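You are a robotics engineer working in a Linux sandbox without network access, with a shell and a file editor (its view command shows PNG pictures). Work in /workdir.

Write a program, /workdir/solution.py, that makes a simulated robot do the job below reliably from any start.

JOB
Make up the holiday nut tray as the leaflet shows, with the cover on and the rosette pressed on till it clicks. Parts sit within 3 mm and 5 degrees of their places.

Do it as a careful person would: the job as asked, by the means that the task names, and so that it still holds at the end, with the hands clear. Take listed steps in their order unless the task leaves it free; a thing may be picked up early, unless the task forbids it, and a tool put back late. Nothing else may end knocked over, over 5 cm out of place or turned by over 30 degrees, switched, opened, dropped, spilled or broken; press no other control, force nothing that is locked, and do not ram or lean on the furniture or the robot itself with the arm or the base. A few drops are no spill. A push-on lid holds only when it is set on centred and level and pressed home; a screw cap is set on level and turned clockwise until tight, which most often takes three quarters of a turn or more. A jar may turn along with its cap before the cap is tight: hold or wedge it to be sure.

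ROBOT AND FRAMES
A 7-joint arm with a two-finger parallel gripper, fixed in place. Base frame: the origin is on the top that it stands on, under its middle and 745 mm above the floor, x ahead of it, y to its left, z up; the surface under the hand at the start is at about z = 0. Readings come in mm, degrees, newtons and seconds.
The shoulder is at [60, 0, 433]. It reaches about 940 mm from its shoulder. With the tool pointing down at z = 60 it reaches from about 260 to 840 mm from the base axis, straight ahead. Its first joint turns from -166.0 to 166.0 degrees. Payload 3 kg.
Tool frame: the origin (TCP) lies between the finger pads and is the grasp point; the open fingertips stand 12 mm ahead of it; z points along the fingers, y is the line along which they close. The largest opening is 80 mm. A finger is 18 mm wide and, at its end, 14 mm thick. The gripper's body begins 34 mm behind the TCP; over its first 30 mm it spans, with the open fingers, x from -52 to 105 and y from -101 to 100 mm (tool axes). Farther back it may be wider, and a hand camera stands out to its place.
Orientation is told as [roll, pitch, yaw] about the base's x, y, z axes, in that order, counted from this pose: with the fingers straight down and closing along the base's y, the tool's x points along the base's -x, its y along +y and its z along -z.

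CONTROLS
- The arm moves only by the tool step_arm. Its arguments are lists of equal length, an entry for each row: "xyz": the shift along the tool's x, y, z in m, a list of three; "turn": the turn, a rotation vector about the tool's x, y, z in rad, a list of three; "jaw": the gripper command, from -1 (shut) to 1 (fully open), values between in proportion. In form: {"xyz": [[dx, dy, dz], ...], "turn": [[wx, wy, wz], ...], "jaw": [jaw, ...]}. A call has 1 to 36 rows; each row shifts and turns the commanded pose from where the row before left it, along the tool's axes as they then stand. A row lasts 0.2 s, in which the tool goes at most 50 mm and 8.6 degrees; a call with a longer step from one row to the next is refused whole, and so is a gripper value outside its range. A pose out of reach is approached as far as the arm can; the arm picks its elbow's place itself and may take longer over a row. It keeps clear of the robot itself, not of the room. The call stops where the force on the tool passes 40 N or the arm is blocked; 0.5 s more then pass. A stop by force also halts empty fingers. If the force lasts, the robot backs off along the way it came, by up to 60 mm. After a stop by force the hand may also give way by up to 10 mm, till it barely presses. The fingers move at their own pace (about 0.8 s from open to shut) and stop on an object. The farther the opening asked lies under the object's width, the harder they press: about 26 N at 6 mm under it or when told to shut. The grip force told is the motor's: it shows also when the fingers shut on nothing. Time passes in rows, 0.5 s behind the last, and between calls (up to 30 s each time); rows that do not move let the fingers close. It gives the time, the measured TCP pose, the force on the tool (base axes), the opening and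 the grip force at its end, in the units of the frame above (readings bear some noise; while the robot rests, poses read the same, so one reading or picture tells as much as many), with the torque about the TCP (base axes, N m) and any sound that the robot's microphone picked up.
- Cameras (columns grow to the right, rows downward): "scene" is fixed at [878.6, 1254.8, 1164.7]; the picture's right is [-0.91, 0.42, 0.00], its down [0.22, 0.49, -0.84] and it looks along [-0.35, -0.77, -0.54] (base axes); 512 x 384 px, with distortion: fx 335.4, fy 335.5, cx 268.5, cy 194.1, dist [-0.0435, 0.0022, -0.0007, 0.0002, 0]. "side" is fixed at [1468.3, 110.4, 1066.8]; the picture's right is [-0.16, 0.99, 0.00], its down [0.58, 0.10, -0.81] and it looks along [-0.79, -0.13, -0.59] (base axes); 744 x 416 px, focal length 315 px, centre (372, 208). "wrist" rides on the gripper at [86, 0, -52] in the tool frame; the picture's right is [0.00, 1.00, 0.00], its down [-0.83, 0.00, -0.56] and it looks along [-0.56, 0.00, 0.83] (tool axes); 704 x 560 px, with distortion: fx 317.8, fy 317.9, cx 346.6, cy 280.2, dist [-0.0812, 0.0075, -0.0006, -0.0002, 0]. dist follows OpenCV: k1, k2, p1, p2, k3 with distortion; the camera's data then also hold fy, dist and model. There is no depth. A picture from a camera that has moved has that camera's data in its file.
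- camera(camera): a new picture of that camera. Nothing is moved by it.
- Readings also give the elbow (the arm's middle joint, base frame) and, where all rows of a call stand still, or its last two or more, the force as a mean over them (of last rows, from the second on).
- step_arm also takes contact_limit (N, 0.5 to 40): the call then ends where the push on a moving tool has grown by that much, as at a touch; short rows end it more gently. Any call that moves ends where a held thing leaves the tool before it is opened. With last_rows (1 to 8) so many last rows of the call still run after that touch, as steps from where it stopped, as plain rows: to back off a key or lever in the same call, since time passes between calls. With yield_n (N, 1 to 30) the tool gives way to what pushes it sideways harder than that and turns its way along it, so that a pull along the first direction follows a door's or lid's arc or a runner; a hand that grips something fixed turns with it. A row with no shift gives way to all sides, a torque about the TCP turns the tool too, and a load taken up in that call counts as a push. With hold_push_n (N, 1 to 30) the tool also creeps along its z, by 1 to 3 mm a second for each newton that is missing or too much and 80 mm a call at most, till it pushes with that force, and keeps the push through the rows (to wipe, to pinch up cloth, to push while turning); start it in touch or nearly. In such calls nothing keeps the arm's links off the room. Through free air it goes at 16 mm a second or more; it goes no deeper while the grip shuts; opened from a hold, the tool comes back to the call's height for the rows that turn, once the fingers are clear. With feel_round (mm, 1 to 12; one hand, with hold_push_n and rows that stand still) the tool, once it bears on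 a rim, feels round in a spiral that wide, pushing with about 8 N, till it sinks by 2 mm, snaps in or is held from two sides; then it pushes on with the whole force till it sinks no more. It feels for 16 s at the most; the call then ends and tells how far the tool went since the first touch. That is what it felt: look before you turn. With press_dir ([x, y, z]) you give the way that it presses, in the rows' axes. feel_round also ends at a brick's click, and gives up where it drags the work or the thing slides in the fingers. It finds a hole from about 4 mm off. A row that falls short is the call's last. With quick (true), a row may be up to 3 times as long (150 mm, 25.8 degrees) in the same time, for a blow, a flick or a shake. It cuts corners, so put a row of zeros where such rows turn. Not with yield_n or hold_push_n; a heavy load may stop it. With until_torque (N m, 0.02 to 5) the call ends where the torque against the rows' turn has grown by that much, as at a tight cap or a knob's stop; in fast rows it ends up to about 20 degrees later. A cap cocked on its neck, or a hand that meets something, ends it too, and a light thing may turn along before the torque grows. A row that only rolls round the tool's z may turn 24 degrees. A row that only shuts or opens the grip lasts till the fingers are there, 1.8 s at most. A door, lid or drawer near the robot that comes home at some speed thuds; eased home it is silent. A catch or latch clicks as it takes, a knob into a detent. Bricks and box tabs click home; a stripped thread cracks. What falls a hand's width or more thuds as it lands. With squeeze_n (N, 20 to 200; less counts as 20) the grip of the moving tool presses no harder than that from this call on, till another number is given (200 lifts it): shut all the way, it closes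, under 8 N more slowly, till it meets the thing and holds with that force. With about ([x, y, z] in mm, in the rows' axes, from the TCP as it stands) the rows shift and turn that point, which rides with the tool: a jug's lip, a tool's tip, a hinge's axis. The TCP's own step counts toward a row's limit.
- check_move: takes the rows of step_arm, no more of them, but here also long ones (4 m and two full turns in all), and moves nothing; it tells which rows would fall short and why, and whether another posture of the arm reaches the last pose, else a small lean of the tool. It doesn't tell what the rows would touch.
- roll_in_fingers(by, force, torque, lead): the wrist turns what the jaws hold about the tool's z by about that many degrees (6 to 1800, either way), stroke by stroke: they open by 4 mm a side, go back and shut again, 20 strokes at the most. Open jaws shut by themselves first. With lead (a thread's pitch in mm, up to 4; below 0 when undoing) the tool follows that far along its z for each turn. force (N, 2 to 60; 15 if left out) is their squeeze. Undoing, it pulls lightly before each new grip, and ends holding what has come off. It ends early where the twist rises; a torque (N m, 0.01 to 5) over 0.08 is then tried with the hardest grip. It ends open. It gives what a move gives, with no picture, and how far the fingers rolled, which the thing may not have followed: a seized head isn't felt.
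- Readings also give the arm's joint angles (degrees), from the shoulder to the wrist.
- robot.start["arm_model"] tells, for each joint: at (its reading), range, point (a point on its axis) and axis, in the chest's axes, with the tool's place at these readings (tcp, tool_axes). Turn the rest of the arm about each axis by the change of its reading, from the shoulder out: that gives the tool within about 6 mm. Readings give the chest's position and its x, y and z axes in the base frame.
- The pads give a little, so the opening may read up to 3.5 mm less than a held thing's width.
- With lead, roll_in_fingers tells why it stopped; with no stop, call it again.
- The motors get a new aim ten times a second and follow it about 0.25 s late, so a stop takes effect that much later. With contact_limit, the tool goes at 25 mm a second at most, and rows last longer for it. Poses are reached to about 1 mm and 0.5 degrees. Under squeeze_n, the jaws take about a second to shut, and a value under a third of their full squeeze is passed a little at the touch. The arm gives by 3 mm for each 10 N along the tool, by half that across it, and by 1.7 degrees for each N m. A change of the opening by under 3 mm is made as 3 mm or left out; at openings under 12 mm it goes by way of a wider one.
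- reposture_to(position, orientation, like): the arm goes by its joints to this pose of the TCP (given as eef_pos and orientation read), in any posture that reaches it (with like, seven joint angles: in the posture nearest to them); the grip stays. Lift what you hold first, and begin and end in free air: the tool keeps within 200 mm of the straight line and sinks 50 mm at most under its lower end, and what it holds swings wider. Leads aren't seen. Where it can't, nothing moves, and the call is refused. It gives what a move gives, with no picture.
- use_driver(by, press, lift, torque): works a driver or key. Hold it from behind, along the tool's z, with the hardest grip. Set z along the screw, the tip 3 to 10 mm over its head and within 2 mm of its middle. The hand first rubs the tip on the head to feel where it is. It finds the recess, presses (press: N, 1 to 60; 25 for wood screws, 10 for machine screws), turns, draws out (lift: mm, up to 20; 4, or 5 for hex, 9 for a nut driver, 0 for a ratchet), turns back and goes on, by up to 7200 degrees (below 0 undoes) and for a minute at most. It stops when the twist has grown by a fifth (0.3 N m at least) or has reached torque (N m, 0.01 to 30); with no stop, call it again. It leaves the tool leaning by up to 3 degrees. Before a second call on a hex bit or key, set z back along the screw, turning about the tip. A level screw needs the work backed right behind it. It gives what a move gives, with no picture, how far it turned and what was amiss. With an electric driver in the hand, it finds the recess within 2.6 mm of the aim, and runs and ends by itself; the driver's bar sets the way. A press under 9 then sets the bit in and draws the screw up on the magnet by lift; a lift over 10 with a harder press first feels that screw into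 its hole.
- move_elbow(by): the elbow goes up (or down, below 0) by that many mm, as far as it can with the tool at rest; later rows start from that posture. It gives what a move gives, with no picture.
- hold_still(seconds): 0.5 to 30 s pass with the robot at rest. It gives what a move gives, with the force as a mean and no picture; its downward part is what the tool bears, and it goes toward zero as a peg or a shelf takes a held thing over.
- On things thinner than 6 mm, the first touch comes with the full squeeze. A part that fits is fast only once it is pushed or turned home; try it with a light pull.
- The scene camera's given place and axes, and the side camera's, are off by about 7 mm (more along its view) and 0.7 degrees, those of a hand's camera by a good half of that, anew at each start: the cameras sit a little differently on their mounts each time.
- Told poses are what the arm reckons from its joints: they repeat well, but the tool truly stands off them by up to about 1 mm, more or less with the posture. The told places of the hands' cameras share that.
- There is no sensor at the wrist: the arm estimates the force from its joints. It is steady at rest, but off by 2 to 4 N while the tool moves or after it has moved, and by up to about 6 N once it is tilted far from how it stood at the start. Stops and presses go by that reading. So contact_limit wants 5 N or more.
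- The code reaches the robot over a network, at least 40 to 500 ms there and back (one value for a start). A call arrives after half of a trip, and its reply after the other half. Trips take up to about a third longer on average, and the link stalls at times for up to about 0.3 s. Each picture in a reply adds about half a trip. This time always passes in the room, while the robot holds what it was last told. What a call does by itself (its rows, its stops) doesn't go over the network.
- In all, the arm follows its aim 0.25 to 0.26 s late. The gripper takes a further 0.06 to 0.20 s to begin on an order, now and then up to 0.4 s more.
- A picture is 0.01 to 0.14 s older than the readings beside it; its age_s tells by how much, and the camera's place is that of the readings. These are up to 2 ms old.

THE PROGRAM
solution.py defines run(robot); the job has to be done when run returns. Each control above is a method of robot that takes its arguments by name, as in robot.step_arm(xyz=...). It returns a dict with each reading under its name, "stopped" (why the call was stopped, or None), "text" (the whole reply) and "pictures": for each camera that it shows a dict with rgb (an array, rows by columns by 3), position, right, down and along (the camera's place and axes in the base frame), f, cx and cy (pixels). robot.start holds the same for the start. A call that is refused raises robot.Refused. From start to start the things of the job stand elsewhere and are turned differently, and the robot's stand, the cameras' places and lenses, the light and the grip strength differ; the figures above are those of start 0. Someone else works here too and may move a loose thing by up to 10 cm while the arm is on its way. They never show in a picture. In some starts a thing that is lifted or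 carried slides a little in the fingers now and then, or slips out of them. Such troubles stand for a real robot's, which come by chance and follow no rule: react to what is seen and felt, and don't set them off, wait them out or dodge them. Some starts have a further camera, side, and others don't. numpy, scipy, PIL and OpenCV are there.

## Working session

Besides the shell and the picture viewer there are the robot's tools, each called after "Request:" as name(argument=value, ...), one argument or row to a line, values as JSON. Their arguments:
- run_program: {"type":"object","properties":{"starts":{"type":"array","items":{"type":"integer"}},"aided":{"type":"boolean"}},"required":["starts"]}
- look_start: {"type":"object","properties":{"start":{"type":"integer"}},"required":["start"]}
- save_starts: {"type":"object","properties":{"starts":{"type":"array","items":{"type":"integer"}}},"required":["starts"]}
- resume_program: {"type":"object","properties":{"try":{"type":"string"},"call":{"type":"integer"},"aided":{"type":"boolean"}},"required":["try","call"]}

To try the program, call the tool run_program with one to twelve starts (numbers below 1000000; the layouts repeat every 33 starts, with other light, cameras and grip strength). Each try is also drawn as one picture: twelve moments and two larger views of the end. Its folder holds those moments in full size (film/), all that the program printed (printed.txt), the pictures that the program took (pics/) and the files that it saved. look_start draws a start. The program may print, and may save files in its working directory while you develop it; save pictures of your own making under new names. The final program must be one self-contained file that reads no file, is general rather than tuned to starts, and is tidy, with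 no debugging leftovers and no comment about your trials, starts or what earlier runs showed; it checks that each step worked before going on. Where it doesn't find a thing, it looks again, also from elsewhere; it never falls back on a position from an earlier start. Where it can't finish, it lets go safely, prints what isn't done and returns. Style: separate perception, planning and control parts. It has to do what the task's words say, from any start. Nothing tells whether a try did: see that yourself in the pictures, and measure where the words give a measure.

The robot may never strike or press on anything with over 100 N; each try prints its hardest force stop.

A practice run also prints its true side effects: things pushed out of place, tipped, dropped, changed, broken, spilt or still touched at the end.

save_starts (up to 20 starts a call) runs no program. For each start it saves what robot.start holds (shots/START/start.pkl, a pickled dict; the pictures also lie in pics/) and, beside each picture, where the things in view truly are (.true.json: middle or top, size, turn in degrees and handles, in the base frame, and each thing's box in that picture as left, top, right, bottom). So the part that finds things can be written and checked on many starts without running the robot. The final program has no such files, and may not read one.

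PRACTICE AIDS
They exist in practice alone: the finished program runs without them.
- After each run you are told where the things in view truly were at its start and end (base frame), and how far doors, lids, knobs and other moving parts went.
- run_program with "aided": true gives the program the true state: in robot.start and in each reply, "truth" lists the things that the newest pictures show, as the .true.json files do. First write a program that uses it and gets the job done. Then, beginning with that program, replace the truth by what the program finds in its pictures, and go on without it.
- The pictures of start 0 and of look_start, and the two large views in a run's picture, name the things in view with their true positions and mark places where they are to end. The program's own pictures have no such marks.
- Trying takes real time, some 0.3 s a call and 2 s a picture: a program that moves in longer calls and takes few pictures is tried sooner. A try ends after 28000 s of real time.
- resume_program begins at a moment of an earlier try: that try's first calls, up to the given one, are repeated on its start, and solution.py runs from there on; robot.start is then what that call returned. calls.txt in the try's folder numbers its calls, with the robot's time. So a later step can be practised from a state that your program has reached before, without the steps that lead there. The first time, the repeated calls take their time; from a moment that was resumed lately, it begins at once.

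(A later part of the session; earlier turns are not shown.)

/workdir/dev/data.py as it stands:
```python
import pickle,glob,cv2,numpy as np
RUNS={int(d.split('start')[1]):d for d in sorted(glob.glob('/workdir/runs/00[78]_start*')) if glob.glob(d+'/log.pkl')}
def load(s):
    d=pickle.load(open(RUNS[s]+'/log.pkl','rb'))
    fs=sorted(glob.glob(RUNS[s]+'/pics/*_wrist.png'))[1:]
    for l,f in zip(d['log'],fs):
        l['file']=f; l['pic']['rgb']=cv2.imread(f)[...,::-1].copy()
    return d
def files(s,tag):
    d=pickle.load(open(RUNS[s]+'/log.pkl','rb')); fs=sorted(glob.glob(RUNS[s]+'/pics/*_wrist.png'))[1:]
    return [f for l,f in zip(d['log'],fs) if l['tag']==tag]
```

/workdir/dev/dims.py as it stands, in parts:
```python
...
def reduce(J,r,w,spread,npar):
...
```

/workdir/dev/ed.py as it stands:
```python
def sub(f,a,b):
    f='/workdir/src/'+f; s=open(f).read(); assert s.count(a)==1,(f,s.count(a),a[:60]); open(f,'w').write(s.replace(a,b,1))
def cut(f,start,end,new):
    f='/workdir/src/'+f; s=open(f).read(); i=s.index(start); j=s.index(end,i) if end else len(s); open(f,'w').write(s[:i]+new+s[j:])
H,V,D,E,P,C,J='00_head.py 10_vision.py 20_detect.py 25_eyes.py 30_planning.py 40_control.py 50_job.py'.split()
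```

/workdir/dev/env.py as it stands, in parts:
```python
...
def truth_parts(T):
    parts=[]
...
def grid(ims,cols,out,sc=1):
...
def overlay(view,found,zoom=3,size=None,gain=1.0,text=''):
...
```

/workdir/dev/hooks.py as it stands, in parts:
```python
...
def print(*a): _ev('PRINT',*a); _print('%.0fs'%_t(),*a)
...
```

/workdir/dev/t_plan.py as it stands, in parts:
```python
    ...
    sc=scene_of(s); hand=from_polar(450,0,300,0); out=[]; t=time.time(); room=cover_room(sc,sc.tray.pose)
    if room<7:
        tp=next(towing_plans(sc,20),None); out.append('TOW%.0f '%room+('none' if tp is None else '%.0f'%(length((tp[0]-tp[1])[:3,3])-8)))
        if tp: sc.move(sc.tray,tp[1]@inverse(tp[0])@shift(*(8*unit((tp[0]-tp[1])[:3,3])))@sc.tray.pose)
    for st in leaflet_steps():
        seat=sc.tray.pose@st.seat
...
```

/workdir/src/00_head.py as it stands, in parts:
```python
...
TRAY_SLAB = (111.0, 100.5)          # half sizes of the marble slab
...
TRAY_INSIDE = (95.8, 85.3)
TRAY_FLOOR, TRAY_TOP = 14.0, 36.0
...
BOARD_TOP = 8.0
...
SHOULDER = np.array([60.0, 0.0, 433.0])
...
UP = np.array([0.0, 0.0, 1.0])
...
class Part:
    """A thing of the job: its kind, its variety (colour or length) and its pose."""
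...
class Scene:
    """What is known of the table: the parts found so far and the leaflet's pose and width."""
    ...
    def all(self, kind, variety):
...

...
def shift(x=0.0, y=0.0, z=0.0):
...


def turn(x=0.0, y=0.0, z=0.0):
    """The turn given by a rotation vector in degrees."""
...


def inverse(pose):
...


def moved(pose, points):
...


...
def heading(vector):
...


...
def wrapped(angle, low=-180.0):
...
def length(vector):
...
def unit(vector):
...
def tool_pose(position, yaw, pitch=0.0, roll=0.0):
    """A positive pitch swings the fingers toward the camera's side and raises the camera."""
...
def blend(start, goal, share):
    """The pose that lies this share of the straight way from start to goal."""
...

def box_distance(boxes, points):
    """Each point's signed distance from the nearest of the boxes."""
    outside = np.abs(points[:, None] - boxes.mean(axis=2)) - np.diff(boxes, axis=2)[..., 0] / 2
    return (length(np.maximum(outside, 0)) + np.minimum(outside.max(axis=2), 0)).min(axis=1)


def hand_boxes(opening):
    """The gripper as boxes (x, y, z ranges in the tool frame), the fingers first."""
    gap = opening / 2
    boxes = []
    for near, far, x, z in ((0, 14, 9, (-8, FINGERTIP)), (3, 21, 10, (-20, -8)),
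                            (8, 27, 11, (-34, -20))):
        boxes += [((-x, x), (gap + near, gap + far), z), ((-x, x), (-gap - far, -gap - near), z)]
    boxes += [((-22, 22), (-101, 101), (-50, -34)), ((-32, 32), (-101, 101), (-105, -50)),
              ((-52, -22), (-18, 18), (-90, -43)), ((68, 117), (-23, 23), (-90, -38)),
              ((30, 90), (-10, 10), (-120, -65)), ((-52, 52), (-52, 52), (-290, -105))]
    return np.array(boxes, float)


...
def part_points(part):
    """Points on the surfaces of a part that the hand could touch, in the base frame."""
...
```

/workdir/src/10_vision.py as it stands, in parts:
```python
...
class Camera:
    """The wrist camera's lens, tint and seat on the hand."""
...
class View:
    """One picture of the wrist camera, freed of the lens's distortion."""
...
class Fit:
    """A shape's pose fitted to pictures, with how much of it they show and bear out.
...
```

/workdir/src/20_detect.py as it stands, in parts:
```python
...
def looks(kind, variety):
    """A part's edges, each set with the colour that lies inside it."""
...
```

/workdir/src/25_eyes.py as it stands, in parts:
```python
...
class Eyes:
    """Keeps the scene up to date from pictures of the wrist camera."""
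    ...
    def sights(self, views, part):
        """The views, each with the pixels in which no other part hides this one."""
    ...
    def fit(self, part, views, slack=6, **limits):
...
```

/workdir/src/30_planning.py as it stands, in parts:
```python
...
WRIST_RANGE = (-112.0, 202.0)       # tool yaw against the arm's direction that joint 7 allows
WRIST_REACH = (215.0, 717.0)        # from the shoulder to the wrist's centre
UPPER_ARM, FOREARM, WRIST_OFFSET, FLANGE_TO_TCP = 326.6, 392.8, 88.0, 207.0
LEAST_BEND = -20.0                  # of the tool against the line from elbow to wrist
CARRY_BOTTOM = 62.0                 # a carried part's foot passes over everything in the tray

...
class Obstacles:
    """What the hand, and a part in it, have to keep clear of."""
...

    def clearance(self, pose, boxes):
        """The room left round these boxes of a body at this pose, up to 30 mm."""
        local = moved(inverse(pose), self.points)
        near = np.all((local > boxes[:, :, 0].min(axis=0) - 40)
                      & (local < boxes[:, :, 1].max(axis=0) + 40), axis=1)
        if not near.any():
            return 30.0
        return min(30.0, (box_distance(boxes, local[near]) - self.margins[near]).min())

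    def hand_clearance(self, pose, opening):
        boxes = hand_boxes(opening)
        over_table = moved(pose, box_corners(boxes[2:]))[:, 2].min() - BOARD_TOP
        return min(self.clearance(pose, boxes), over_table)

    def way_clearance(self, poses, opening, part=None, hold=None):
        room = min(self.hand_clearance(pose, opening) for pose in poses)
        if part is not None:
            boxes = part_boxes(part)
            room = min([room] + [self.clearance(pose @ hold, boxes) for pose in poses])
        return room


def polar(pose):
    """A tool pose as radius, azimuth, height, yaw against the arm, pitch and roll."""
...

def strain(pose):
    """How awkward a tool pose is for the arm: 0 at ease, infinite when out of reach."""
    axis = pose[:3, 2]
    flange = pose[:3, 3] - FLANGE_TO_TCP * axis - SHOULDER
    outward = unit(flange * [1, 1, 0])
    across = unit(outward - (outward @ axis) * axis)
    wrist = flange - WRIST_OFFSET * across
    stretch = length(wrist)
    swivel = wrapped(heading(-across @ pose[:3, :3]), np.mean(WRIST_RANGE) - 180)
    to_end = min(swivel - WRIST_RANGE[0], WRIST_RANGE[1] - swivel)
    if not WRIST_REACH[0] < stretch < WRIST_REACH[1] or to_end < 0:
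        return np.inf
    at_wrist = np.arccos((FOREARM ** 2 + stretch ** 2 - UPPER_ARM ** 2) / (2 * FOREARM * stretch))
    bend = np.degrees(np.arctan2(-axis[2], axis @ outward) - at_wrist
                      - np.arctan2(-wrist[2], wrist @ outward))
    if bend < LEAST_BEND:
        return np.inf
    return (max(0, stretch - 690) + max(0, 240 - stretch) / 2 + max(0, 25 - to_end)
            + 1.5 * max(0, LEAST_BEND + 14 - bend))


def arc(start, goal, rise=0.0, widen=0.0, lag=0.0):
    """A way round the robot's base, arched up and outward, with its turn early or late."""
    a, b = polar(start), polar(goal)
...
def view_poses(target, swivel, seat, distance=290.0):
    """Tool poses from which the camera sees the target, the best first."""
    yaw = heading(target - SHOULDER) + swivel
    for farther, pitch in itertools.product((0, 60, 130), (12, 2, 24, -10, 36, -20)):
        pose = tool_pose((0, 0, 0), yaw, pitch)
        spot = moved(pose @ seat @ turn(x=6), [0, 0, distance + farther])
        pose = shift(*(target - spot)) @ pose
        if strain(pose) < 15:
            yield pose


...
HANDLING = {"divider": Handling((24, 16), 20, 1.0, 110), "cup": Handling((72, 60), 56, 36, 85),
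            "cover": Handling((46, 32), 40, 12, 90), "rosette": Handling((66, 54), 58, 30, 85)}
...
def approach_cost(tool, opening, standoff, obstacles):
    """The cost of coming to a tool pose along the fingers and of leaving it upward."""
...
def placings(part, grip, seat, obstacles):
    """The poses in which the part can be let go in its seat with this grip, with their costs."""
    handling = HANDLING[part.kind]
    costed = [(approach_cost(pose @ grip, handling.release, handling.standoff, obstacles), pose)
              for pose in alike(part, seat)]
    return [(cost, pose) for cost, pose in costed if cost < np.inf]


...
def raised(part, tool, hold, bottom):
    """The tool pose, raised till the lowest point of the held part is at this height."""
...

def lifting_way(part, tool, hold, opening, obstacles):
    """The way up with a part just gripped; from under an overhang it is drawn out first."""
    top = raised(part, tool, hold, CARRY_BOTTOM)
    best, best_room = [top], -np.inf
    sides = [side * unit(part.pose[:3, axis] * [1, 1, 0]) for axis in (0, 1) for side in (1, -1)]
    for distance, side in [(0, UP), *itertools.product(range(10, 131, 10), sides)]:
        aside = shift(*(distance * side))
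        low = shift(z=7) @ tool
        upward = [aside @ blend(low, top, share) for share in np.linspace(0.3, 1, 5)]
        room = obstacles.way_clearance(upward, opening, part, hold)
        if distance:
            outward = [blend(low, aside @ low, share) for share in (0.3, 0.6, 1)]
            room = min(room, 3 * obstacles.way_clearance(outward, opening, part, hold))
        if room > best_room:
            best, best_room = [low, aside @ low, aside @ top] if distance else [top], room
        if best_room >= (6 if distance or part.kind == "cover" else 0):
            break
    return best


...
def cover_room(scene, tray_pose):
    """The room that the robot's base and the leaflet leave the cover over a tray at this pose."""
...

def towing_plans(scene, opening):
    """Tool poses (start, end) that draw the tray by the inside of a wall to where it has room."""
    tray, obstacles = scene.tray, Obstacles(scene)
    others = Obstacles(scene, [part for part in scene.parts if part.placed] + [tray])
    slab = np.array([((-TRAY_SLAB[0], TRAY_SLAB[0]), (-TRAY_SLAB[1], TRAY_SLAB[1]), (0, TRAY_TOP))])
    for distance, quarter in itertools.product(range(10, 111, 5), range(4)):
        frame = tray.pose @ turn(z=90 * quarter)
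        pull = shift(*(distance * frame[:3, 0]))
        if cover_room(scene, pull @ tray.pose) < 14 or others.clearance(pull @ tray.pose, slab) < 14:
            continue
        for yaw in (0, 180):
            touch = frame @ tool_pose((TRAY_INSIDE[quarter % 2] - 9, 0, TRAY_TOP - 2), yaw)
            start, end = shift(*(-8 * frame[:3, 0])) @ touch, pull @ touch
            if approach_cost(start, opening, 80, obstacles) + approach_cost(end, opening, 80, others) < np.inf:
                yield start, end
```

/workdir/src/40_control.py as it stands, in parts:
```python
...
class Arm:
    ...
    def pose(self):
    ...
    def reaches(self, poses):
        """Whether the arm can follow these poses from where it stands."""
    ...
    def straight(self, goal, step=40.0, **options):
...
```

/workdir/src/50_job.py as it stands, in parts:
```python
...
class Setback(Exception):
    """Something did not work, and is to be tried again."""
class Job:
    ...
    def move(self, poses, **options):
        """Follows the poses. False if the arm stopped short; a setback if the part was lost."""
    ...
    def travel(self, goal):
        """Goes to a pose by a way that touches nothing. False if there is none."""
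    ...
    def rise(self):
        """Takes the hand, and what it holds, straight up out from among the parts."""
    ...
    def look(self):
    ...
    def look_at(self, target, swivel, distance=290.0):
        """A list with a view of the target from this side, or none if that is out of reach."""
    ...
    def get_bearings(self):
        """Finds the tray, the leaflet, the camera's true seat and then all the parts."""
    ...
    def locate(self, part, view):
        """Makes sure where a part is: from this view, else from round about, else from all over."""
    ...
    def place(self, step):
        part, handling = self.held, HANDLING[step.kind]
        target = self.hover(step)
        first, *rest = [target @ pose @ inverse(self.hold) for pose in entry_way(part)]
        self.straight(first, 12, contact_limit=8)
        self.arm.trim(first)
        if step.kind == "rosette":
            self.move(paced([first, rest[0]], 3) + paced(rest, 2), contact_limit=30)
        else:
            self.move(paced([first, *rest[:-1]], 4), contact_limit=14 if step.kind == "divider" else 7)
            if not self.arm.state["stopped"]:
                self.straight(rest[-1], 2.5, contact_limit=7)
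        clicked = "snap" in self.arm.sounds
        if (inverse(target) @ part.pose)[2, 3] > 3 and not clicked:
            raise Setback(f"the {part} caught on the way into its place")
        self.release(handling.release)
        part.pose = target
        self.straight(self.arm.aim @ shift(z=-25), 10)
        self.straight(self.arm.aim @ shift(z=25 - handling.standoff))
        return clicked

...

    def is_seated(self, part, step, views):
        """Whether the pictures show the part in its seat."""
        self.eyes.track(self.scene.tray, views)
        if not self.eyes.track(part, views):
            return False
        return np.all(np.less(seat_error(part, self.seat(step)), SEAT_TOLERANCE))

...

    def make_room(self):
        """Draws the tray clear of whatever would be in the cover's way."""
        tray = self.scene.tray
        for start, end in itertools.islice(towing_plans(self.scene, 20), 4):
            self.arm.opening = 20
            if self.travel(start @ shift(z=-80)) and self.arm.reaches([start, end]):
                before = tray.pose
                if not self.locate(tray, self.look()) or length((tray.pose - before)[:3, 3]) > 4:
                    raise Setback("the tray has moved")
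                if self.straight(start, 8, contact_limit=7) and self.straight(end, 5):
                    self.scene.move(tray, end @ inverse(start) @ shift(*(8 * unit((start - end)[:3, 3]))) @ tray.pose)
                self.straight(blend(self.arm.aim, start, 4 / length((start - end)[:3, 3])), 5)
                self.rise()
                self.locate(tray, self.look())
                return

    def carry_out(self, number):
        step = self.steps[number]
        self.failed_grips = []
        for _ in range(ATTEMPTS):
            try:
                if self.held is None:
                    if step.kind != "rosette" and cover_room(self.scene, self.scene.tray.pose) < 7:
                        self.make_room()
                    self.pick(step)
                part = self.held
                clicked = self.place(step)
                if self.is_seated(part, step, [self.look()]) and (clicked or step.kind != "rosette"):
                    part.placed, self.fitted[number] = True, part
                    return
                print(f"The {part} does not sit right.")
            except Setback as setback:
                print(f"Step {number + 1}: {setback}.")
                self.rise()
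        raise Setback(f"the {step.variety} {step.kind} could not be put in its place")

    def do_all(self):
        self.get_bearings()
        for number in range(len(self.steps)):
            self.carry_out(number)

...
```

Request:
run_program(
  starts=[0],
  aided=true,
)

```text
start 0: the program ran to its end; ended at 72 s after 204 calls; force stops 0; side effects: none; picture: runs/009_start0/film.png
truly, at the start (base frame, mm): marble tray middle [460.0, 94.0, 18.0], turned -137.0 degrees; long divider middle [605.0, 229.0, 19.0], turned -45.0 degrees; short divider middle [381.0, -44.0, 19.0], turned -45.0 degrees; long divider middle [578.0, 202.0, 19.0], turned -45.0 degrees; short divider middle [354.0, -71.0, 19.0], turned -45.0 degrees; hazelnut cup middle [711.0, 335.0, 27.0], turned -135.0 degrees; chickpea cup middle [660.0, 413.0, 27.0], turned 52.0 degrees; pistachio cup middle [712.0, 482.0, 27.0], turned -148.0 degrees; raisin cup middle [550.0, 378.0, 25.0], turned -52.0 degrees; turkish delight cup middle [822.0, 345.0, 27.0], turned -90.0 degrees; raisin cup middle [795.0, 246.0, 27.0], turned 144.0 degrees; pistachio cup middle [768.0, 392.0, 27.0], turned -135.0 degrees; chickpea cup middle [615.0, 321.0, 27.0], turned -171.0 degrees; hazelnut cup middle [601.0, 493.0, 19.0], turned 143.0 degrees; tray cover middle [267.0, -204.0, 42.0], turned 133.0 degrees; rosette middle [280.0, 57.0, 19.0], turned -135.0 degrees
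truly, at the end (base frame, mm): marble tray middle [460.0, 94.0, 18.0], turned -137.0 degrees; long divider middle [605.0, 229.0, 19.0], turned -45.0 degrees; short divider middle [381.0, -44.0, 19.0], turned -45.0 degrees; long divider middle [578.0, 202.0, 19.0], turned -45.0 degrees; short divider middle [354.0, -71.0, 19.0], turned -45.0 degrees; hazelnut cup middle [711.0, 335.0, 27.0], turned -135.0 degrees; chickpea cup middle [660.0, 413.0, 27.0], turned 52.0 degrees; pistachio cup middle [712.0, 482.0, 27.0], turned -148.0 degrees; raisin cup middle [550.0, 378.0, 25.0], turned -52.0 degrees; turkish delight cup middle [822.0, 345.0, 27.0], turned -90.0 degrees; raisin cup middle [795.0, 246.0, 27.0], turned 144.0 degrees; pistachio cup middle [768.0, 392.0, 27.0], turned -135.0 degrees; chickpea cup middle [615.0, 321.0, 27.0], turned -171.0 degrees; hazelnut cup middle [601.0, 493.0, 19.0], turned 143.0 degrees; tray cover middle [267.0, -204.0, 42.0], turned 133.0 degrees; rosette middle [280.0, 57.0, 19.0], turned -135.0 degrees
would fall short: row 24, 25, 26, 27, 28, 29, 30, 31 (row 24: the arm would meet the robot's body; short by 11.0 mm and 0.0 degrees; no clear posture reaches the last pose from here)
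25 0 200/240 200/240 190/240 190/240 200/240 200/240 200/240 190/240 190/240 200/240 200/240 190/240 170/240 150/240 150/240 150/240 170/999
would fall short: row 24, 25, 26, 27, 28, 29, 30, 31 (row 24: the arm would meet the robot's body; short by 8.0 mm and 0.0 degrees; no clear posture reaches the last pose from here)
25 15 200/270 200/210 180/170 170/150 170/150 180/150 180/150 180/150 180/150 190/170 200/210 200/270 190/320 190/999 190/999 190/999 190/999
would fall short: row 24, 25, 26, 27, 28, 29, 30, 31 (row 24: the arm would meet the robot's body; short by 4.0 mm and 0.0 degrees; no clear posture reaches the last pose from here)
25 -15 200/999 200/210 200/270 210/320 210/999 210/999 210/999 190/999 200/320 200/270 200/210 180/170 160/150 140/150 130/150 130/150 160/999
60 0 210/230 210/230 210/230 180/230 190/230 210/230 220/230 180/230 190/230 200/230 220/230 200/230 170/230 160/230 150/230 160/230 170/999
60 15 220/240 200/220 180/210 160/200 180/190 190/190 190/190 180/190 180/200 190/210 210/220 210/240 200/300 180/340 180/999 180/999 200/999
60 -15 190/999 200/220 210/240 210/300 210/340 220/999 210/999 200/340 200/300 220/240 210/220 180/210 160/200 140/190 130/190 140/190 160/999
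110 0 210/270 210/270 210/270 180/270 200/270 210/270 210/270 190/270 180/270 200/270 210/270 200/270 170/270 160/270 160/270 160/270 160/999
110 15 210/280 210/270 190/250 160/240 180/230 190/230 190/230 170/230 170/240 210/250 210/270 210/280 190/290 170/300 180/320 180/320 180/999
110 -15 200/999 210/270 210/280 210/290 220/300 230/320 230/320 200/300 200/290 210/280 210/270 190/250 170/240 180/230 200/230 190/230 180/999
170 0 250/300 250/300 250/300 250/300 250/300 250/300 250/300 250/300 250/300 250/300 250/300 250/300 250/300 250/300 300/300 300/300 300/999
170 15 260/310 240/290 230/280 220/260 210/250 200/250 210/250 210/250 220/260 230/280 260/290 260/310 240/330 210/340 180/340 250/340 240/999
170 -15 230/999 240/290 250/310 230/330 250/340 250/340 220/340 200/340 240/330 250/310 240/290 230/280 220/260 210/250 220/250 230/250 250/999
```

```bash
cd /workdir/dev; python3 - <<'EOF'
from ed import *
cut(P,'def strain','def arc','''def strain(pose):
    """How awkward a tool pose is for the arm: 0 at ease, infinite when out of reach.

    It takes the arm as upright. Close to the base the arm gets farther by leaning its elbow.
    """
    axis = pose[:3, 2]
    flange = pose[:3, 3] - FLANGE_TO_TCP * axis - SHOULDER
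    outward = unit(flange * [1, 1, 0])
    across = unit(outward - (outward @ axis) * axis)
    wrist = flange - WRIST_OFFSET * across
    stretch = max(100.0, length(wrist))
    swivel = wrapped(heading(-across @ pose[:3, :3]), np.mean(WRIST_RANGE) - 180)
    to_end = min(swivel - WRIST_RANGE[0], WRIST_RANGE[1] - swivel)
    if stretch > WRIST_REACH or to_end < 0:
        return np.inf
    at_wrist = np.arccos((FOREARM ** 2 + stretch ** 2 - UPPER_ARM ** 2) / (2 * FOREARM * stretch))
    bend = np.degrees(np.arctan2(-axis[2], axis @ outward) - at_wrist
                      - np.arctan2(-wrist[2], wrist @ outward))
    return (max(0, stretch - 690) + max(0, 235 - stretch) / 3 + max(0, 25 - to_end)
            + max(0, EASY_BEND - bend))


''')
sub(P,"WRIST_REACH = (215.0, 717.0)        #","WRIST_REACH = 717.0                 #")
sub(P,"LEAST_BEND = -20.0 ","EASY_BEND = -12.0  ")
sub(P,'if strain(pose) < 15:','if strain(pose) < 8:')
sub(P,'''    handling = HANDLING[part.kind]
    costed = [(approach_cost(pose @ grip, handling.release, handling.standoff, obstacles), pose)
''','''    costed = [(approach_cost(pose @ grip, HANDLING[part.kind].release, RETREAT, obstacles), pose)
''')
sub(P,'''CARRY_BOTTOM =''','''RETREAT = 50.0                      # how far the hand draws back from a part that it let go
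CARRY_BOTTOM =''')
cut(P,'def lifting_way','HOVER =','''def lifting_way(part, tool, hold, opening, obstacles):
    """The way up with a part just gripped; from under an overhang it is drawn out first."""
    low, top = shift(z=7) @ tool, raised(part, tool, hold, CARRY_BOTTOM)
    needed = min(5.0, obstacles.way_clearance([low], opening, part, hold)) - 1
    sides = [side * unit(part.pose[:3, axis] * [1, 1, 0]) for axis in (0, 1) for side in (1, -1)]
    for distance, side in [(0, UP), *itertools.product(range(10, 131, 10), sides)]:
        aside = shift(*(distance * side))
        poses = [blend(low, aside @ low, share) for share in (0.3, 0.6, 1)]
        poses += [aside @ blend(low, top, share) for share in np.linspace(0.2, 1, 5)]
        if obstacles.way_clearance(poses, opening, part, hold) >= needed:
            return [low, aside @ low, aside @ top] if distance else [top]
    return [top]


''')
cut(P,'def towing_plans',None,'''def crowding(scene, tray_pose):
    """How badly a tray at this pose stands: in the cover's way, or close to the robot."""
    nearness = max(0, 290 - length((tray_pose[:3, 3] - SHOULDER)[:2]))
    return 10 * max(0, 12 - cover_room(scene, tray_pose)) + nearness


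def towing_plans(scene, farthest):
    """Ways to draw the tray, by the inside of a wall, to where it has more room.

    Each is the tool pose at which the fingers touch the wall, and the shift from there.
    """
    tray, now = scene.tray, crowding(scene, scene.tray.pose)
    loose = np.vstack([part_points(part) for part in scene.parts if part is not tray and not part.placed])
    slab = np.array([((-TRAY_SLAB[0], TRAY_SLAB[0]), (-TRAY_SLAB[1], TRAY_SLAB[1]), (0, TRAY_TOP))])

    def room(pose):
        return min(40.0, box_distance(slab, moved(inverse(pose), loose)).min())

    options = []
    for quarter, slant, distance in itertools.product(range(4), range(-16, 17, 4), range(10, farthest + 1, 10)):
        frame, wall = tray.pose @ turn(z=90 * quarter), TRAY_INSIDE[quarter % 2]
        pull = distance * (frame @ turn(z=slant))[:3, 0]
        after = shift(*pull) @ tray.pose
        gain = now - crowding(scene, after) - 0.3 * distance - 0.2 * abs(slant)
        if gain > 10 and room(after) > room(tray.pose) - 1:
            spot = (wall - 9, wall * np.tan(np.radians(slant)), TRAY_TOP - 2)
            options += [(gain, frame @ tool_pose(spot, yaw), pull) for yaw in (0, 180)]
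    before, beyond = Obstacles(scene), Obstacles(scene, [tray, *(p for p in scene.parts if p.placed)])
    for _, touch, pull in sorted(options, key=lambda option: -option[0]):
        if approach_cost(shift(*(-8 * unit(pull))) @ touch, TOWING_OPENING, 80, before) \\
                + approach_cost(shift(*pull) @ touch, TOWING_OPENING, RETREAT, beyond) < 60:
            yield touch, pull
''')
sub(P,'''CARRY_BOTTOM =''','''TOWING_OPENING = 16.0
CARRY_BOTTOM =''')
cut(P,'    def clearance','    def way_clearance','''    def clearance(self, pose, boxes):
        """The room left round these boxes of a body at this pose, up to 20 mm."""
        local = moved(inverse(pose), self.points)
        low, high = boxes[:, :, 0] - 30, boxes[:, :, 1] + 30
        near = np.all((local > low.min(axis=0)) & (local < high.max(axis=0)), axis=1)
        return (box_distance(boxes, local[near]) - self.margins[near]).min(initial=20.0)

    def hand_clearance(self, pose, opening):
        boxes = hand_boxes(opening)
        depths = np.abs(pose[2, :3]) @ np.diff(boxes[2:], axis=2)[..., 0].T / 2
        over_table = (moved(pose, boxes[2:].mean(axis=2))[:, 2] - depths).min() - BOARD_TOP
        return min(self.clearance(pose, boxes), over_table)

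''')
cut(P,'    def clearance','        return (box_distance','''    def clearance(self, pose, boxes):
        """The room left round these boxes of a body at this pose, up to 20 mm."""
        local = moved(inverse(pose), self.points)
        low, high = boxes[:, :, 0].min(axis=0) - 30, boxes[:, :, 1].max(axis=0) + 30
        near = np.all((local > low) & (local < high), axis=1)
''')
cut(H,'def box_distance','def hand_boxes','''def box_distance(boxes, points):
    """Each point's signed distance from the nearest of the boxes."""
    middles, halves = boxes.mean(axis=2), (boxes[..., 1] - boxes[..., 0]) / 2
    outside = [np.abs(points[:, i] - middles[:, [i]]) - halves[:, [i]] for i in range(3)]
    inside = np.minimum(functools.reduce(np.maximum, outside), 0)
    return (np.sqrt(sum(np.maximum(side, 0) ** 2 for side in outside)) + inside).min(axis=0)


@functools.lru_cache(16)
''')
cut(J,'    def make_room','    def carry_out','''    def make_room(self, farthest):
        """Draws the tray away from the robot's base, where it stands too close to that."""
        tray = self.scene.tray
        for touch, pull in itertools.islice(towing_plans(self.scene, farthest), 6):
            start, end = shift(*(-8 * unit(pull))) @ touch, shift(*pull) @ touch
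            self.arm.opening = TOWING_OPENING
            if self.travel(start @ shift(z=-80)) and self.arm.reaches([start, end]):
                before = tray.middle
                if not self.locate(tray, self.look()) or length(tray.middle - before) > 4:
                    raise Setback("the tray has moved")
                if self.straight(start, 8, contact_limit=7):
                    self.straight(end, 5)
                    self.scene.move(tray, shift(*(self.arm.pose - touch)[:2, 3]) @ tray.pose)
                    self.straight(shift(*(-5 * unit(pull))) @ self.arm.aim, 5)
                self.rise()
                self.locate(tray, self.look())
                return

''')
sub(J,'''                    if step.kind != "rosette" and cover_room(self.scene, self.scene.tray.pose) < 7:
                        self.make_room()
''','''                    if step.kind != "rosette" and cover_room(self.scene, self.scene.tray.pose) < 0:
                        self.make_room(110)
''')
sub(J,'''        self.get_bearings()
''','''        self.get_bearings()
        self.make_room(40)
''')
sub(J,'''        self.straight(self.arm.aim @ shift(z=-25), 10)
        self.straight(self.arm.aim @ shift(z=25 - handling.standoff))
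''','''        self.straight(self.arm.aim @ shift(z=-RETREAT), 12)
''')
sub(J,'''if self.is_seated(part, step, [self.look()]) and''','''if self.is_seated(part, step, self.inspect(part)) and''')
sub(J,'''    def is_seated(''','''    def inspect(self, part):
        """Views of a part that was just let go. A divider is looked at from its side."""
        swivel = polar(self.arm.aim)[3]
        turns = {"divider": (40, -40, 70, -70)}.get(part.kind, (0, 40, -40))
        for change in sorted(turns, key=lambda change: (abs(change), abs(swivel + change - 60))):
            views = self.look_at(part.middle, swivel + change, 170 if part.is_round else 230)
            if views:
                return views
        return [self.look()]

    def is_seated(''')
s=open('/workdir/dev/t_plan.py').read()
i=s.index('    if room<7'); j=s.index('    for st in')
open('/workdir/dev/t_plan.py','w').write(s[:i]+'''    tp=next(towing_plans(sc,40),None)
    if tp: out.append('TOW%.0f %.0f'%(room,length(tp[1]))); sc.move(sc.tray,shift(*tp[1])@sc.tray.pose); out.append('->%.0f r%.0f'%(cover_room(sc,sc.tray.pose),length((sc.tray.middle-SHOULDER)[:2])))
'''+s[j:])
EOF
cd ..; python3 dev/t_plan.py 0 2 7 14 18 19 24 25
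```

```text
0 di7 di7 di4 di4 cu20 cu22 cu36 cu21 cu54 cu27 cu36 cu21 cu21 co11 ro25 t25
2 TOW20 30 ->15 r273 di12 di23 di4 di29 cu23 cu20 cu28 cu22 cu24 cu33 cu21 cu28 cu34 co11 ro14 t26
7 TOW20 20 ->12 r292 di11 di15 di9 di18 cu32 cu21 cu22 cu31 cu20 cu20 cu29 cu20 cu21 co8 ro10 t37
14 TOW-3 40 ->20 r294 di6 di19 di4 di13 cu20 cu21 cu21 cu21 cu20 cu20 cu30 cu30 cu30 co4 ro21 t25
18 di6 di7 di4 di16 cu20 cu22 cu20 cu20 cu71 cu20 cu27 cu20 cu27 co15 ro25 t22
19 TOW4 30 ->20 r290 di6 di20 di6 di13 cu20 cu21 cu21 cu21 cu20 cu20 cu31 cu32 cu32 co9 NONE-rosette t26
24 di7 di6 di4 di14 cu20 cu21 cu23 cu26 cu58 cu41 cu35 cu26 cu20 co28(out40) ro34 t21
25 TOW20 40 ->20 r269 di6 di16 di5 di8 cu20 cu21 cu20 cu20 cu25 cu26 cu30 cu35 cu34 co11 ro27 t32
```

```bash
cd /workdir; ./mk
```

```text
1795 lines
```

Request:
run_program(
  starts=[6],
  aided=true,
)

```text
start 6: the program ran to its end; ended at 279 s after 240 calls; force stops 0; side effects: none; picture: runs/010_start6/film.png
truly, at the start (base frame, mm): marble tray middle [468.0, 10.0, 18.0], turned -133.0 degrees; long divider middle [605.0, 159.0, 19.0], turned -45.0 degrees; short divider middle [381.0, -115.0, 19.0], turned -45.0 degrees; long divider middle [578.0, 132.0, 19.0], turned -45.0 degrees; short divider middle [354.0, -142.0, 19.0], turned -45.0 degrees; hazelnut cup middle [711.0, 265.0, 27.0], turned -135.0 degrees; chickpea cup middle [577.0, 451.0, 19.0], turned -67.0 degrees; pistachio cup middle [745.0, 112.0, 27.0], turned -101.0 degrees; raisin cup middle [595.0, 268.0, 27.0], turned -135.0 degrees; turkish delight cup middle [734.0, 398.0, 27.0], turned -21.0 degrees; raisin cup middle [771.0, 205.0, 27.0], turned -135.0 degrees; pistachio cup middle [778.0, 314.0,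 27.0], turned -144.0 degrees; chickpea cup middle [676.0, 197.0, 27.0], turned 23.0 degrees; hazelnut cup middle [633.0, 354.0, 27.0], turned -131.0 degrees; tray cover middle [223.0, -223.0, 42.0], turned -135.0 degrees; rosette middle [268.0, -29.0, 19.0], turned -135.0 degrees
truly, at the end (base frame, mm): marble tray middle [467.0, 11.0, 18.0], turned -133.0 degrees; long divider middle [488.0, -8.0, 25.0], turned 47.0 degrees; short divider middle [381.0, -115.0, 19.0], turned -45.0 degrees; long divider middle [578.0, 132.0, 19.0], turned -45.0 degrees; short divider middle [354.0, -142.0, 19.0], turned -45.0 degrees; hazelnut cup middle [711.0, 265.0, 27.0], turned -135.0 degrees; chickpea cup middle [577.0, 451.0, 19.0], turned -67.0 degrees; pistachio cup middle [745.0, 112.0, 27.0], turned -101.0 degrees; raisin cup middle [595.0, 268.0, 27.0], turned -135.0 degrees; turkish delight cup middle [734.0, 398.0, 27.0], turned -21.0 degrees; raisin cup middle [771.0, 205.0, 27.0], turned -135.0 degrees; pistachio cup middle [778.0, 314.0, 27.0], turned -144.0 degrees; chickpea cup middle [676.0, 197.0, 27.0], turned 23.0 degrees; hazelnut cup middle [633.0, 354.0, 27.0], turned -131.0 degrees; tray cover middle [223.0, -223.0, 42.0], turned -135.0 degrees; rosette middle [268.0, -29.0, 19.0], turned -135.0 degrees
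90s The long divider does not sit right.
116s The long divider does not sit right.
143s The long divider does not sit right.
171s The long divider does not sit right.
199s The long divider does not sit right.
225s The long divider does not sit right.
250s The long divider does not sit right.
277s The long divider does not sit right.
277s Stopping: the long divider could not be put in its place.
279s Not done: long divider, long divider, short divider, short divider, red cup, blue cup, green cup, white cup, purple cup, white cup, green cup, blue cup, red cup, cover, rosette.
calls 240 pics 38 cpu 22
```

```bash
cd /workdir; head -32 runs/010_start6/events.txt | cut -c1-190
```

```text
  50.8 #43 stock True 14 16 mount [84.0, 1.3, -55.6] leaflet [560.0, -123.0, -0.0, 486.0]
  50.8 #44 plan long divider cost5 [561.0, 17.0, 29.0, -62.0, 0.0, 1.0] -> [419.0, -3.0, 36.0, 49.0, -0.0, 0.0] 24
  62.4 #47   fit long divider q0.73 [0.98, 0.67, 0.54] shown1.00 moved [-0.4, -0.3, 1.0, 0.0, -0.7, -0.1] err[-0.1, -0.5, 0.3] tilt 1.3/0 dyaw 0.0
  62.4 #48 plan long divider cost4 [561.0, 17.0, 30.0, -62.0, 1.0, 1.0] -> [419.0, -3.0, 36.0, 49.0, -0.0, 0.0] 24
  76.2 #58   hand long divider q0.75 [0.83, 0.0, 0.67] slid [0.1, 0.6, -0.1, 0.0, -0.3, -0.1] doubt [0.1, 0.1, 1.6, 0.5, 1.5, 0.1] err[-0.2, 0.7, 0.3] tilt 0.2/1 dyaw -0.4 gap 2.3
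  76.2 #58   fit tray q0.96 [0.96] shown0.81 moved [-0.8, -0.5, 0.3, 0.0, 0.0, 0.0] err[-0.9, 1.2, 0.3] tilt 0.0/0 dyaw -0.1
  82.5 #64 stop stopped in row 7: the force on the tool changed by as much as was asked; the commanded pos heard None [479.8, -19.3, 36.7] F [-1.7, -0.2, 0.4] gap 2.3
  90.0 #69   fit tray q0.94 [0.94] shown0.86 moved [0.6, 0.2, -0.2, -0.0, -0.0, 0.0] err[-1.1, 0.7, 0.1] tilt 0.0/0 dyaw -0.0
  90.0 #69   fit long divider q0.93 [0.93, 0.0, 0.0] shown0.30 moved [-0.0, 3.4, -1.1, 9.4, 0.2, -0.1] err[-2.3, 2.9, -1.0] tilt 9.4/0 dyaw -0.1
  90.0 #69 seated long divider False [0.6, 0.0]
  90.0 #69 PRINT The long divider does not sit right.
  90.0 #70 plan long divider cost2 [419.0, -2.0, 36.0, 49.0, -0.0, 0.0] -> [419.0, -3.0, 36.0, 49.0, 0.0, 0.0] 24
  93.0 #73   fit long divider q0.96 [0.98, 0.94, 0.0] shown0.66 moved [-1.4, -0.8, -0.7, -0.0, -0.1, -0.0] err[-1.5, 0.2, -0.4] tilt 0.1/0 dyaw -0.1
  93.0 #73   recognise long divider True 1 [489.2, -8.2, 19.0] err[0.2, 1.8, -6.0] tilt 0.3/0 dyaw -0.1
  93.0 #74 plan long divider cost17 [421.0, -2.0, 30.0, 49.0, -0.0, 0.0] -> [419.0, -3.0, 36.0, 49.0, 0.0, 0.0] 24
 104.7 #84   hand long divider q0.76 [0.77, 0.86, 0.67] slid [-1.9, 0.9, 1.7, 0.6, 2.2, -0.1] doubt [0.1, 0.1, 1.8, 0.4, 1.5, 0.1] err[-0.5, 0.5, -4.8] tilt 2.3/1 dyaw -0.5 gap 3.0
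 104.7 #84   fit tray q0.95 [0.95] shown0.80 moved [-0.6, -0.6, -0.0, 0.0, 0.0, -0.1] err[-1.1, 0.6, 0.1] tilt 0.0/0 dyaw -0.1
 115.9 #92   fit tray q0.93 [0.93] shown0.85 moved [0.5, 0.1, 0.3, -0.0, -0.0, -0.0] err[-1.4, 0.1, 0.4] tilt 0.0/0 dyaw -0.2
 115.9 #92   fit long divider q0.92 [0.92, 0.0, 0.0] shown0.30 moved [-0.0, 4.0, -1.1, 9.7, 0.2, 0.0] err[-2.9, 2.5, -1.1] tilt 9.7/0 dyaw -0.1
 115.9 #92 seated long divider False [0.6, 0.0]
 115.9 #92 PRINT The long divider does not sit right.
 115.9 #93 plan long divider cost2 [419.0, -2.0, 36.0, 49.0, -0.0, 0.0] -> [419.0, -2.0, 36.0, 49.0, 0.0, 0.0] 24
 118.9 #96   fit long divider q0.96 [0.98, 0.94, 0.0] shown0.66 moved [-1.1, -0.6, -0.5, 0.2, -0.1, 0.0] err[-1.7, -0.2, -0.4] tilt 0.2/0 dyaw -0.1
 118.9 #96   recognise long divider True 1 [487.6, -9.0, 19.0] err[-1.4, -0.0, -6.0] tilt 0.4/0 dyaw -0.1
 118.9 #97 plan long divider cost18 [419.0, -3.0, 30.0, 49.0, -0.0, 0.0] -> [419.0, -2.0, 36.0, 49.0, 0.0, 0.0] 24
 128.8 #105   hand long divider q0.78 [0.82, 0.86, 0.67] slid [0.5, 0.8, 1.5, 0.6, 2.2, -0.1] doubt [0.6, 0.1, 1.8, 0.3, 1.5, 0.1] err[-0.5, 0.2, -4.9] tilt 2.3/0 dyaw -0.0 gap 3.0
 128.8 #105   fit tray q0.96 [0.96] shown0.81 moved [-0.7, 0.2, -0.4, 0.0, 0.0, 0.0] err[-0.8, 0.5, -0.0] tilt 0.0/0 dyaw -0.1
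 143.0 #116   fit tray q0.96 [0.96] shown0.85 moved [1.0, 0.1, 0.3, -0.0, -0.0, -0.0] err[-1.4, -0.3, 0.3] tilt 0.0/0 dyaw -0.1
 143.0 #116   fit long divider q0.94 [0.94, 0.0, 0.0] shown0.30 moved [-0.1, 4.2, -1.1, 10.0, 0.3, 0.1] err[-2.7, 2.6, -1.2] tilt 10.0/0 dyaw -0.1
 143.0 #116 seated long divider False [1.0, 0.0]
 143.0 #116 PRINT The long divider does not sit right.
 143.0 #117 plan long divider cost2 [419.0, -2.0, 36.0, 49.0, -0.0, 0.0] -> [419.0, -3.0, 36.0, 49.0, 0.0, 0.0] 24
```

```bash
cd /workdir; cat > dev/rl.py <<'EOF'
from env import *
class Run:
    def __init__(s,name):
        s.dir=sorted(glob.glob(f'/workdir/runs/*{name}'))[-1]; s.log=pickle.load(open(s.dir+'/log.pkl','rb')); s.cam=None
        s.v={v['n']:v for v in s.log['views']}
    def file(s,n): return f'{s.dir}/pics/{n:03d}_wrist.png'
    def at(s,n):
        r=s.v[n]; pic=dict(r['pic'],rgb=cv2.imread(s.file(n))[...,::-1].copy())
        if s.cam is None:
            s.cam=Camera(pic,r['pose']); s.cam.seat,s.cam.cast,s.cam.correction,s.cam.calibrated=s.log['seat'],s.log['cast'],s.log['correction'],True
        sc=Scene(); sc.leaflet=r['leaflet']; sc.held=None
        for k,v,pose,placed,held in r['parts']:
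            p=Part(k,v,pose.copy()); p.placed=placed; sc.parts.append(p)
            if k=='tray': sc.tray=p
            if held: sc.held=p
        return View(s.cam,pic,r['gap']),sc,Eyes(s.cam,sc)
    def truth(s,n): return truth_parts(s.v[n]['truth'] or [])
    def calls(s,a,b):
        for n,name,kw,r in s.log['calls']:
            if a<=n<=b: print(n,r['time'],kw.get('xyz'),{k:v for k,v in kw.items() if k not in('xyz','turn','jaw')},r['eef_pos'],r['orientation'],'F',r['contact_force'],'T',r['ft_torque'],'gap',r['finger_gap'],(r['stopped'] or '')[:60],r.get('heard') or '')
def nearest(sc,kind,point): return min((p for p in sc.parts if p.kind==kind),key=lambda p:length(p.middle-point))
EOF
cd dev; python3 - <<'EOF'
from rl import *
R=Run('010_start6'); R.calls(49,66)
print([r['stopped'] for n,_,_,r in R.log['calls'] if n==64])
v,sc,e=R.at(69); p=nearest(sc,'divider',sc.tray.middle)
f0=Fit(looks('divider','long'),p.pose,e.sights([v],p),[.01]*6,[1]); f=e.fit(p,[v])
grid([overlay(v,f0.found[:1],700),overlay(v,f.found[:1],700)],2,'/workdir/pics/m.png')
EOF
```

```text
49 64.4 5 {} [595.8, 166.1, 72.3] [0.8, 0.8, -45.0] F [-2.6, -0.4, 0.1] T [0.13, -0.25, -0.04] gap 24.1  
50 65.2 1 {} [595.3, 166.8, 71.8] [1.3, 0.6, -45.0] F [-1.8, -0.6, -0.2] T [0.17, -0.2, -0.06] gap 24.1  
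51 66.0 1 {} [595.9, 166.3, 71.6] [0.9, 1.2, -45.0] F [-1.1, 1.0, 0.5] T [0.02, -0.09, -0.01] gap 24.1  
52 66.8 1 {} [595.3, 167.0, 72.6] [1.3, 0.7, -45.0] F [-1.6, 1.3, 0.2] T [-0.06, -0.15, -0.02] gap 24.1  
53 69.4 10 {'contact_limit': 7} [595.6, 167.8, 30.5] [1.2, 0.6, -45.0] F [-2.9, -0.1, 1.2] T [0.02, -0.29, -0.09] gap 24.1  
54 70.5 1 {} [595.7, 167.7, 30.7] [1.3, 0.6, -45.0] F [-3.2, -0.3, 1.7] T [0.07, -0.23, -0.07] gap 2.3  
55 72.5 7 {} [595.6, 167.9, 86.3] [1.3, 0.6, -45.0] F [-1.0, -0.2, -0.6] T [0.09, -0.09, -0.06] gap 2.3  
57 76.2 15 {} [479.3, -18.4, 84.6] [0.4, -0.1, 46.7] F [-1.5, 0.4, -1.2] T [0.1, -0.09, -0.09] gap 2.3  
59 77.7 3 {'contact_limit': 8} [478.9, -18.5, 71.1] [0.1, 3.6, 47.0] F [-2.8, 0.0, -0.5] T [0.08, -0.28, -0.03] gap 2.3  
60 78.5 1 {} [479.7, -18.1, 69.9] [0.2, 3.6, 47.1] F [-2.1, 0.4, -0.3] T [0.02, -0.28, 0.0] gap 2.3  
61 79.4 1 {} [479.6, -18.1, 69.9] [0.7, 3.5, 47.1] F [-1.9, 0.5, 0.3] T [-0.02, -0.25, -0.1] gap 2.3  
62 80.2 1 {} [479.1, -18.8, 71.0] [0.1, 3.6, 47.0] F [-1.5, 0.7, -0.7] T [0.02, -0.17, -0.05] gap 2.3  
63 82.5 9 {'contact_limit': 14} [479.6, -18.7, 46.0] [0.2, -0.1, 46.9] F [-1.9, 0.5, 0.8] T [0.01, -0.17, 0.0] gap 2.3  
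64 84.8 7 {'contact_limit': 7} [479.8, -19.3, 36.7] [0.1, 0.2, 46.9] F [-1.7, -0.2, 0.4] T [0.06, -0.13, -0.05] gap 2.3 stopped in row 7: the force on the tool changed by as much a 
65 85.8 1 {} [479.7, -19.3, 36.6] [0.1, 0.3, 46.9] F [-1.0, 0.7, -1.0] T [-0.03, -0.02, -0.03] gap 20.5  
66 87.6 6 {} [479.2, -18.9, 86.6] [0.1, 0.3, 46.9] F [-1.8, -0.4, 0.5] T [0.11, -0.2, -0.09] gap 20.5  
["stopped in row 7: the force on the tool changed by as much as was asked; the commanded pose now lies on the row's line, as far along as the tool got"][ WARN:0@0.332] global loadsave.cpp:275 findDecoder imread_('/workdir/runs/010_start6/pics/069_wrist.png'): can't open/read file: check file path/integrity
Traceback (most recent call last):
  File "<stdin>", line 4, in <module>
  File "/workdir/dev/rl.py", line 8, in at
    r=s.v[n]; pic=dict(r['pic'],rgb=cv2.imread(s.file(n))[...,::-1].copy())
                                    ~~~~~~~~~~~~~~~~~~~~~^^^^^^^^^^
TypeError: 'NoneType' object is not subscriptable
```

View /workdir/pics/m.png

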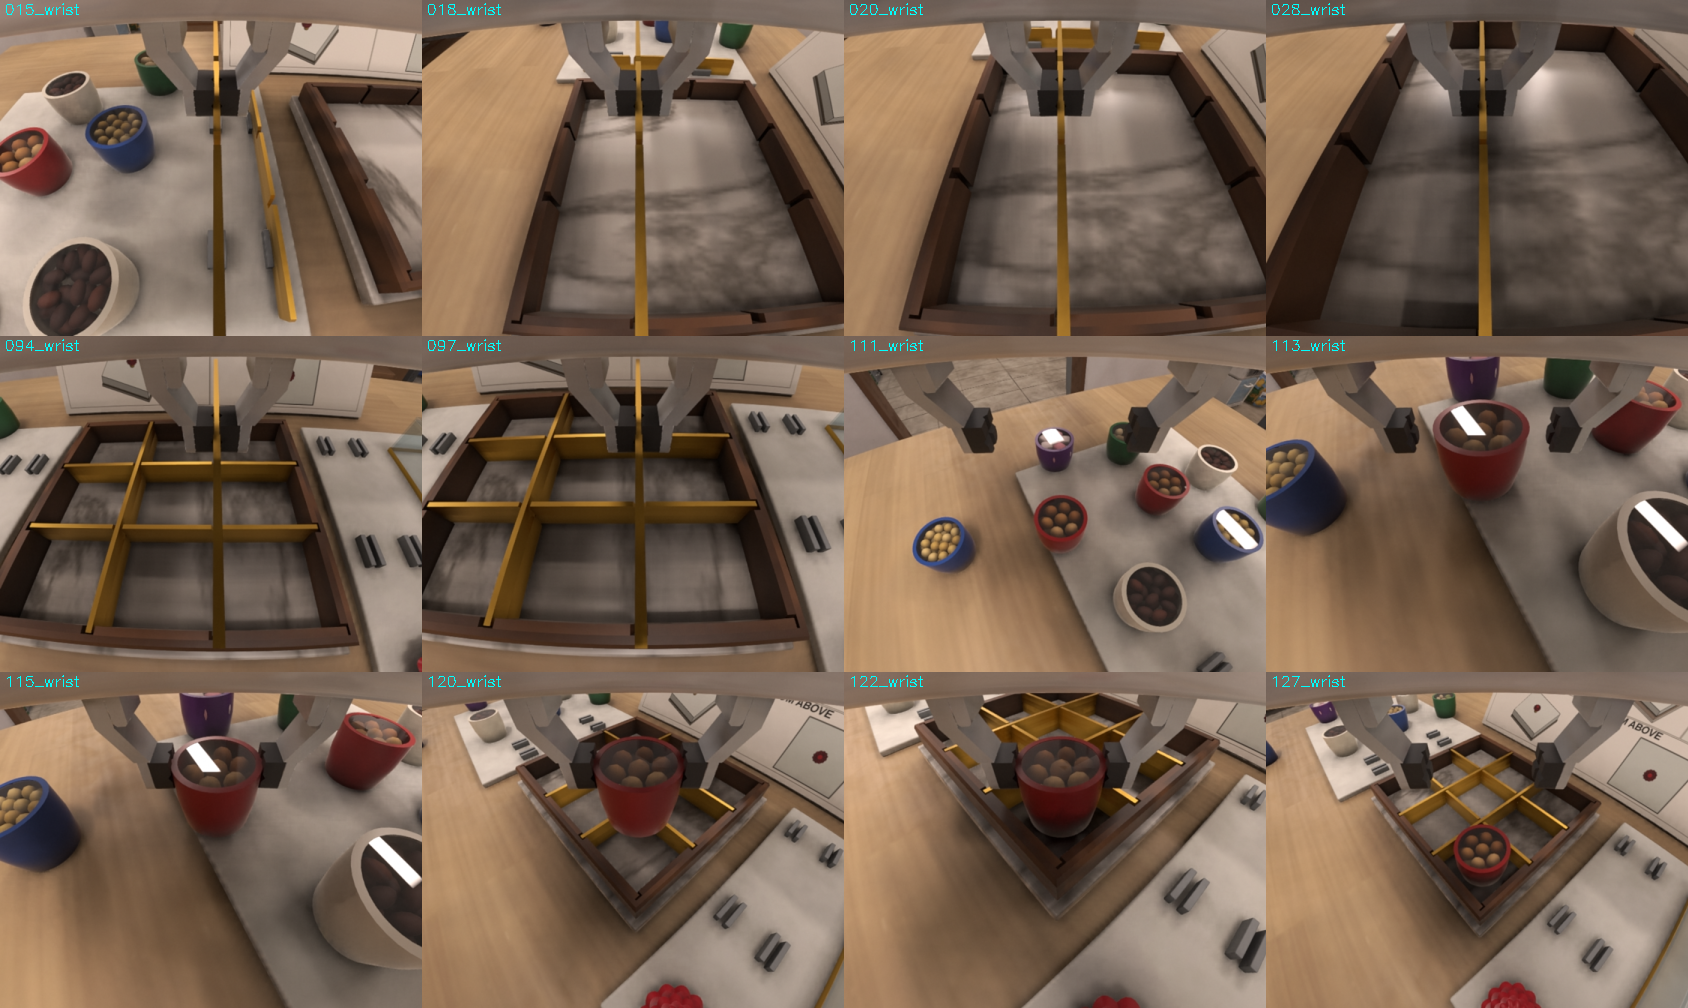

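```bash
cd /workdir/dev; rm ../pics/m.png; python3 - <<'EOF'
s=open('rl.py').read()
s=s.replace("def file(s,n): return f'{s.dir}/pics/{n:03d}_wrist.png'","def file(s,n): return sorted(glob.glob(s.dir+'/pics/*_wrist.png'),key=lambda f:int(f.split('/')[-1].split('_')[0]))[1:][list(s.v).index(n)]")
open('rl.py','w').write(s)
from rl import *
R=Run('010_start6')
v,sc,e=R.at(69); p=nearest(sc,'divider',sc.tray.middle); print(R.file(69))
f0=Fit(looks('divider','long'),p.pose,e.sights([v],p),[.01]*6,[1]); f=e.fit(p,[v])
grid([overlay(v,f0.found[:1],600),overlay(v,f.found[:1],600)],2,'/workdir/pics/m.png')
EOF
```

```text
/workdir/runs/010_start6/pics/083_wrist.png
```

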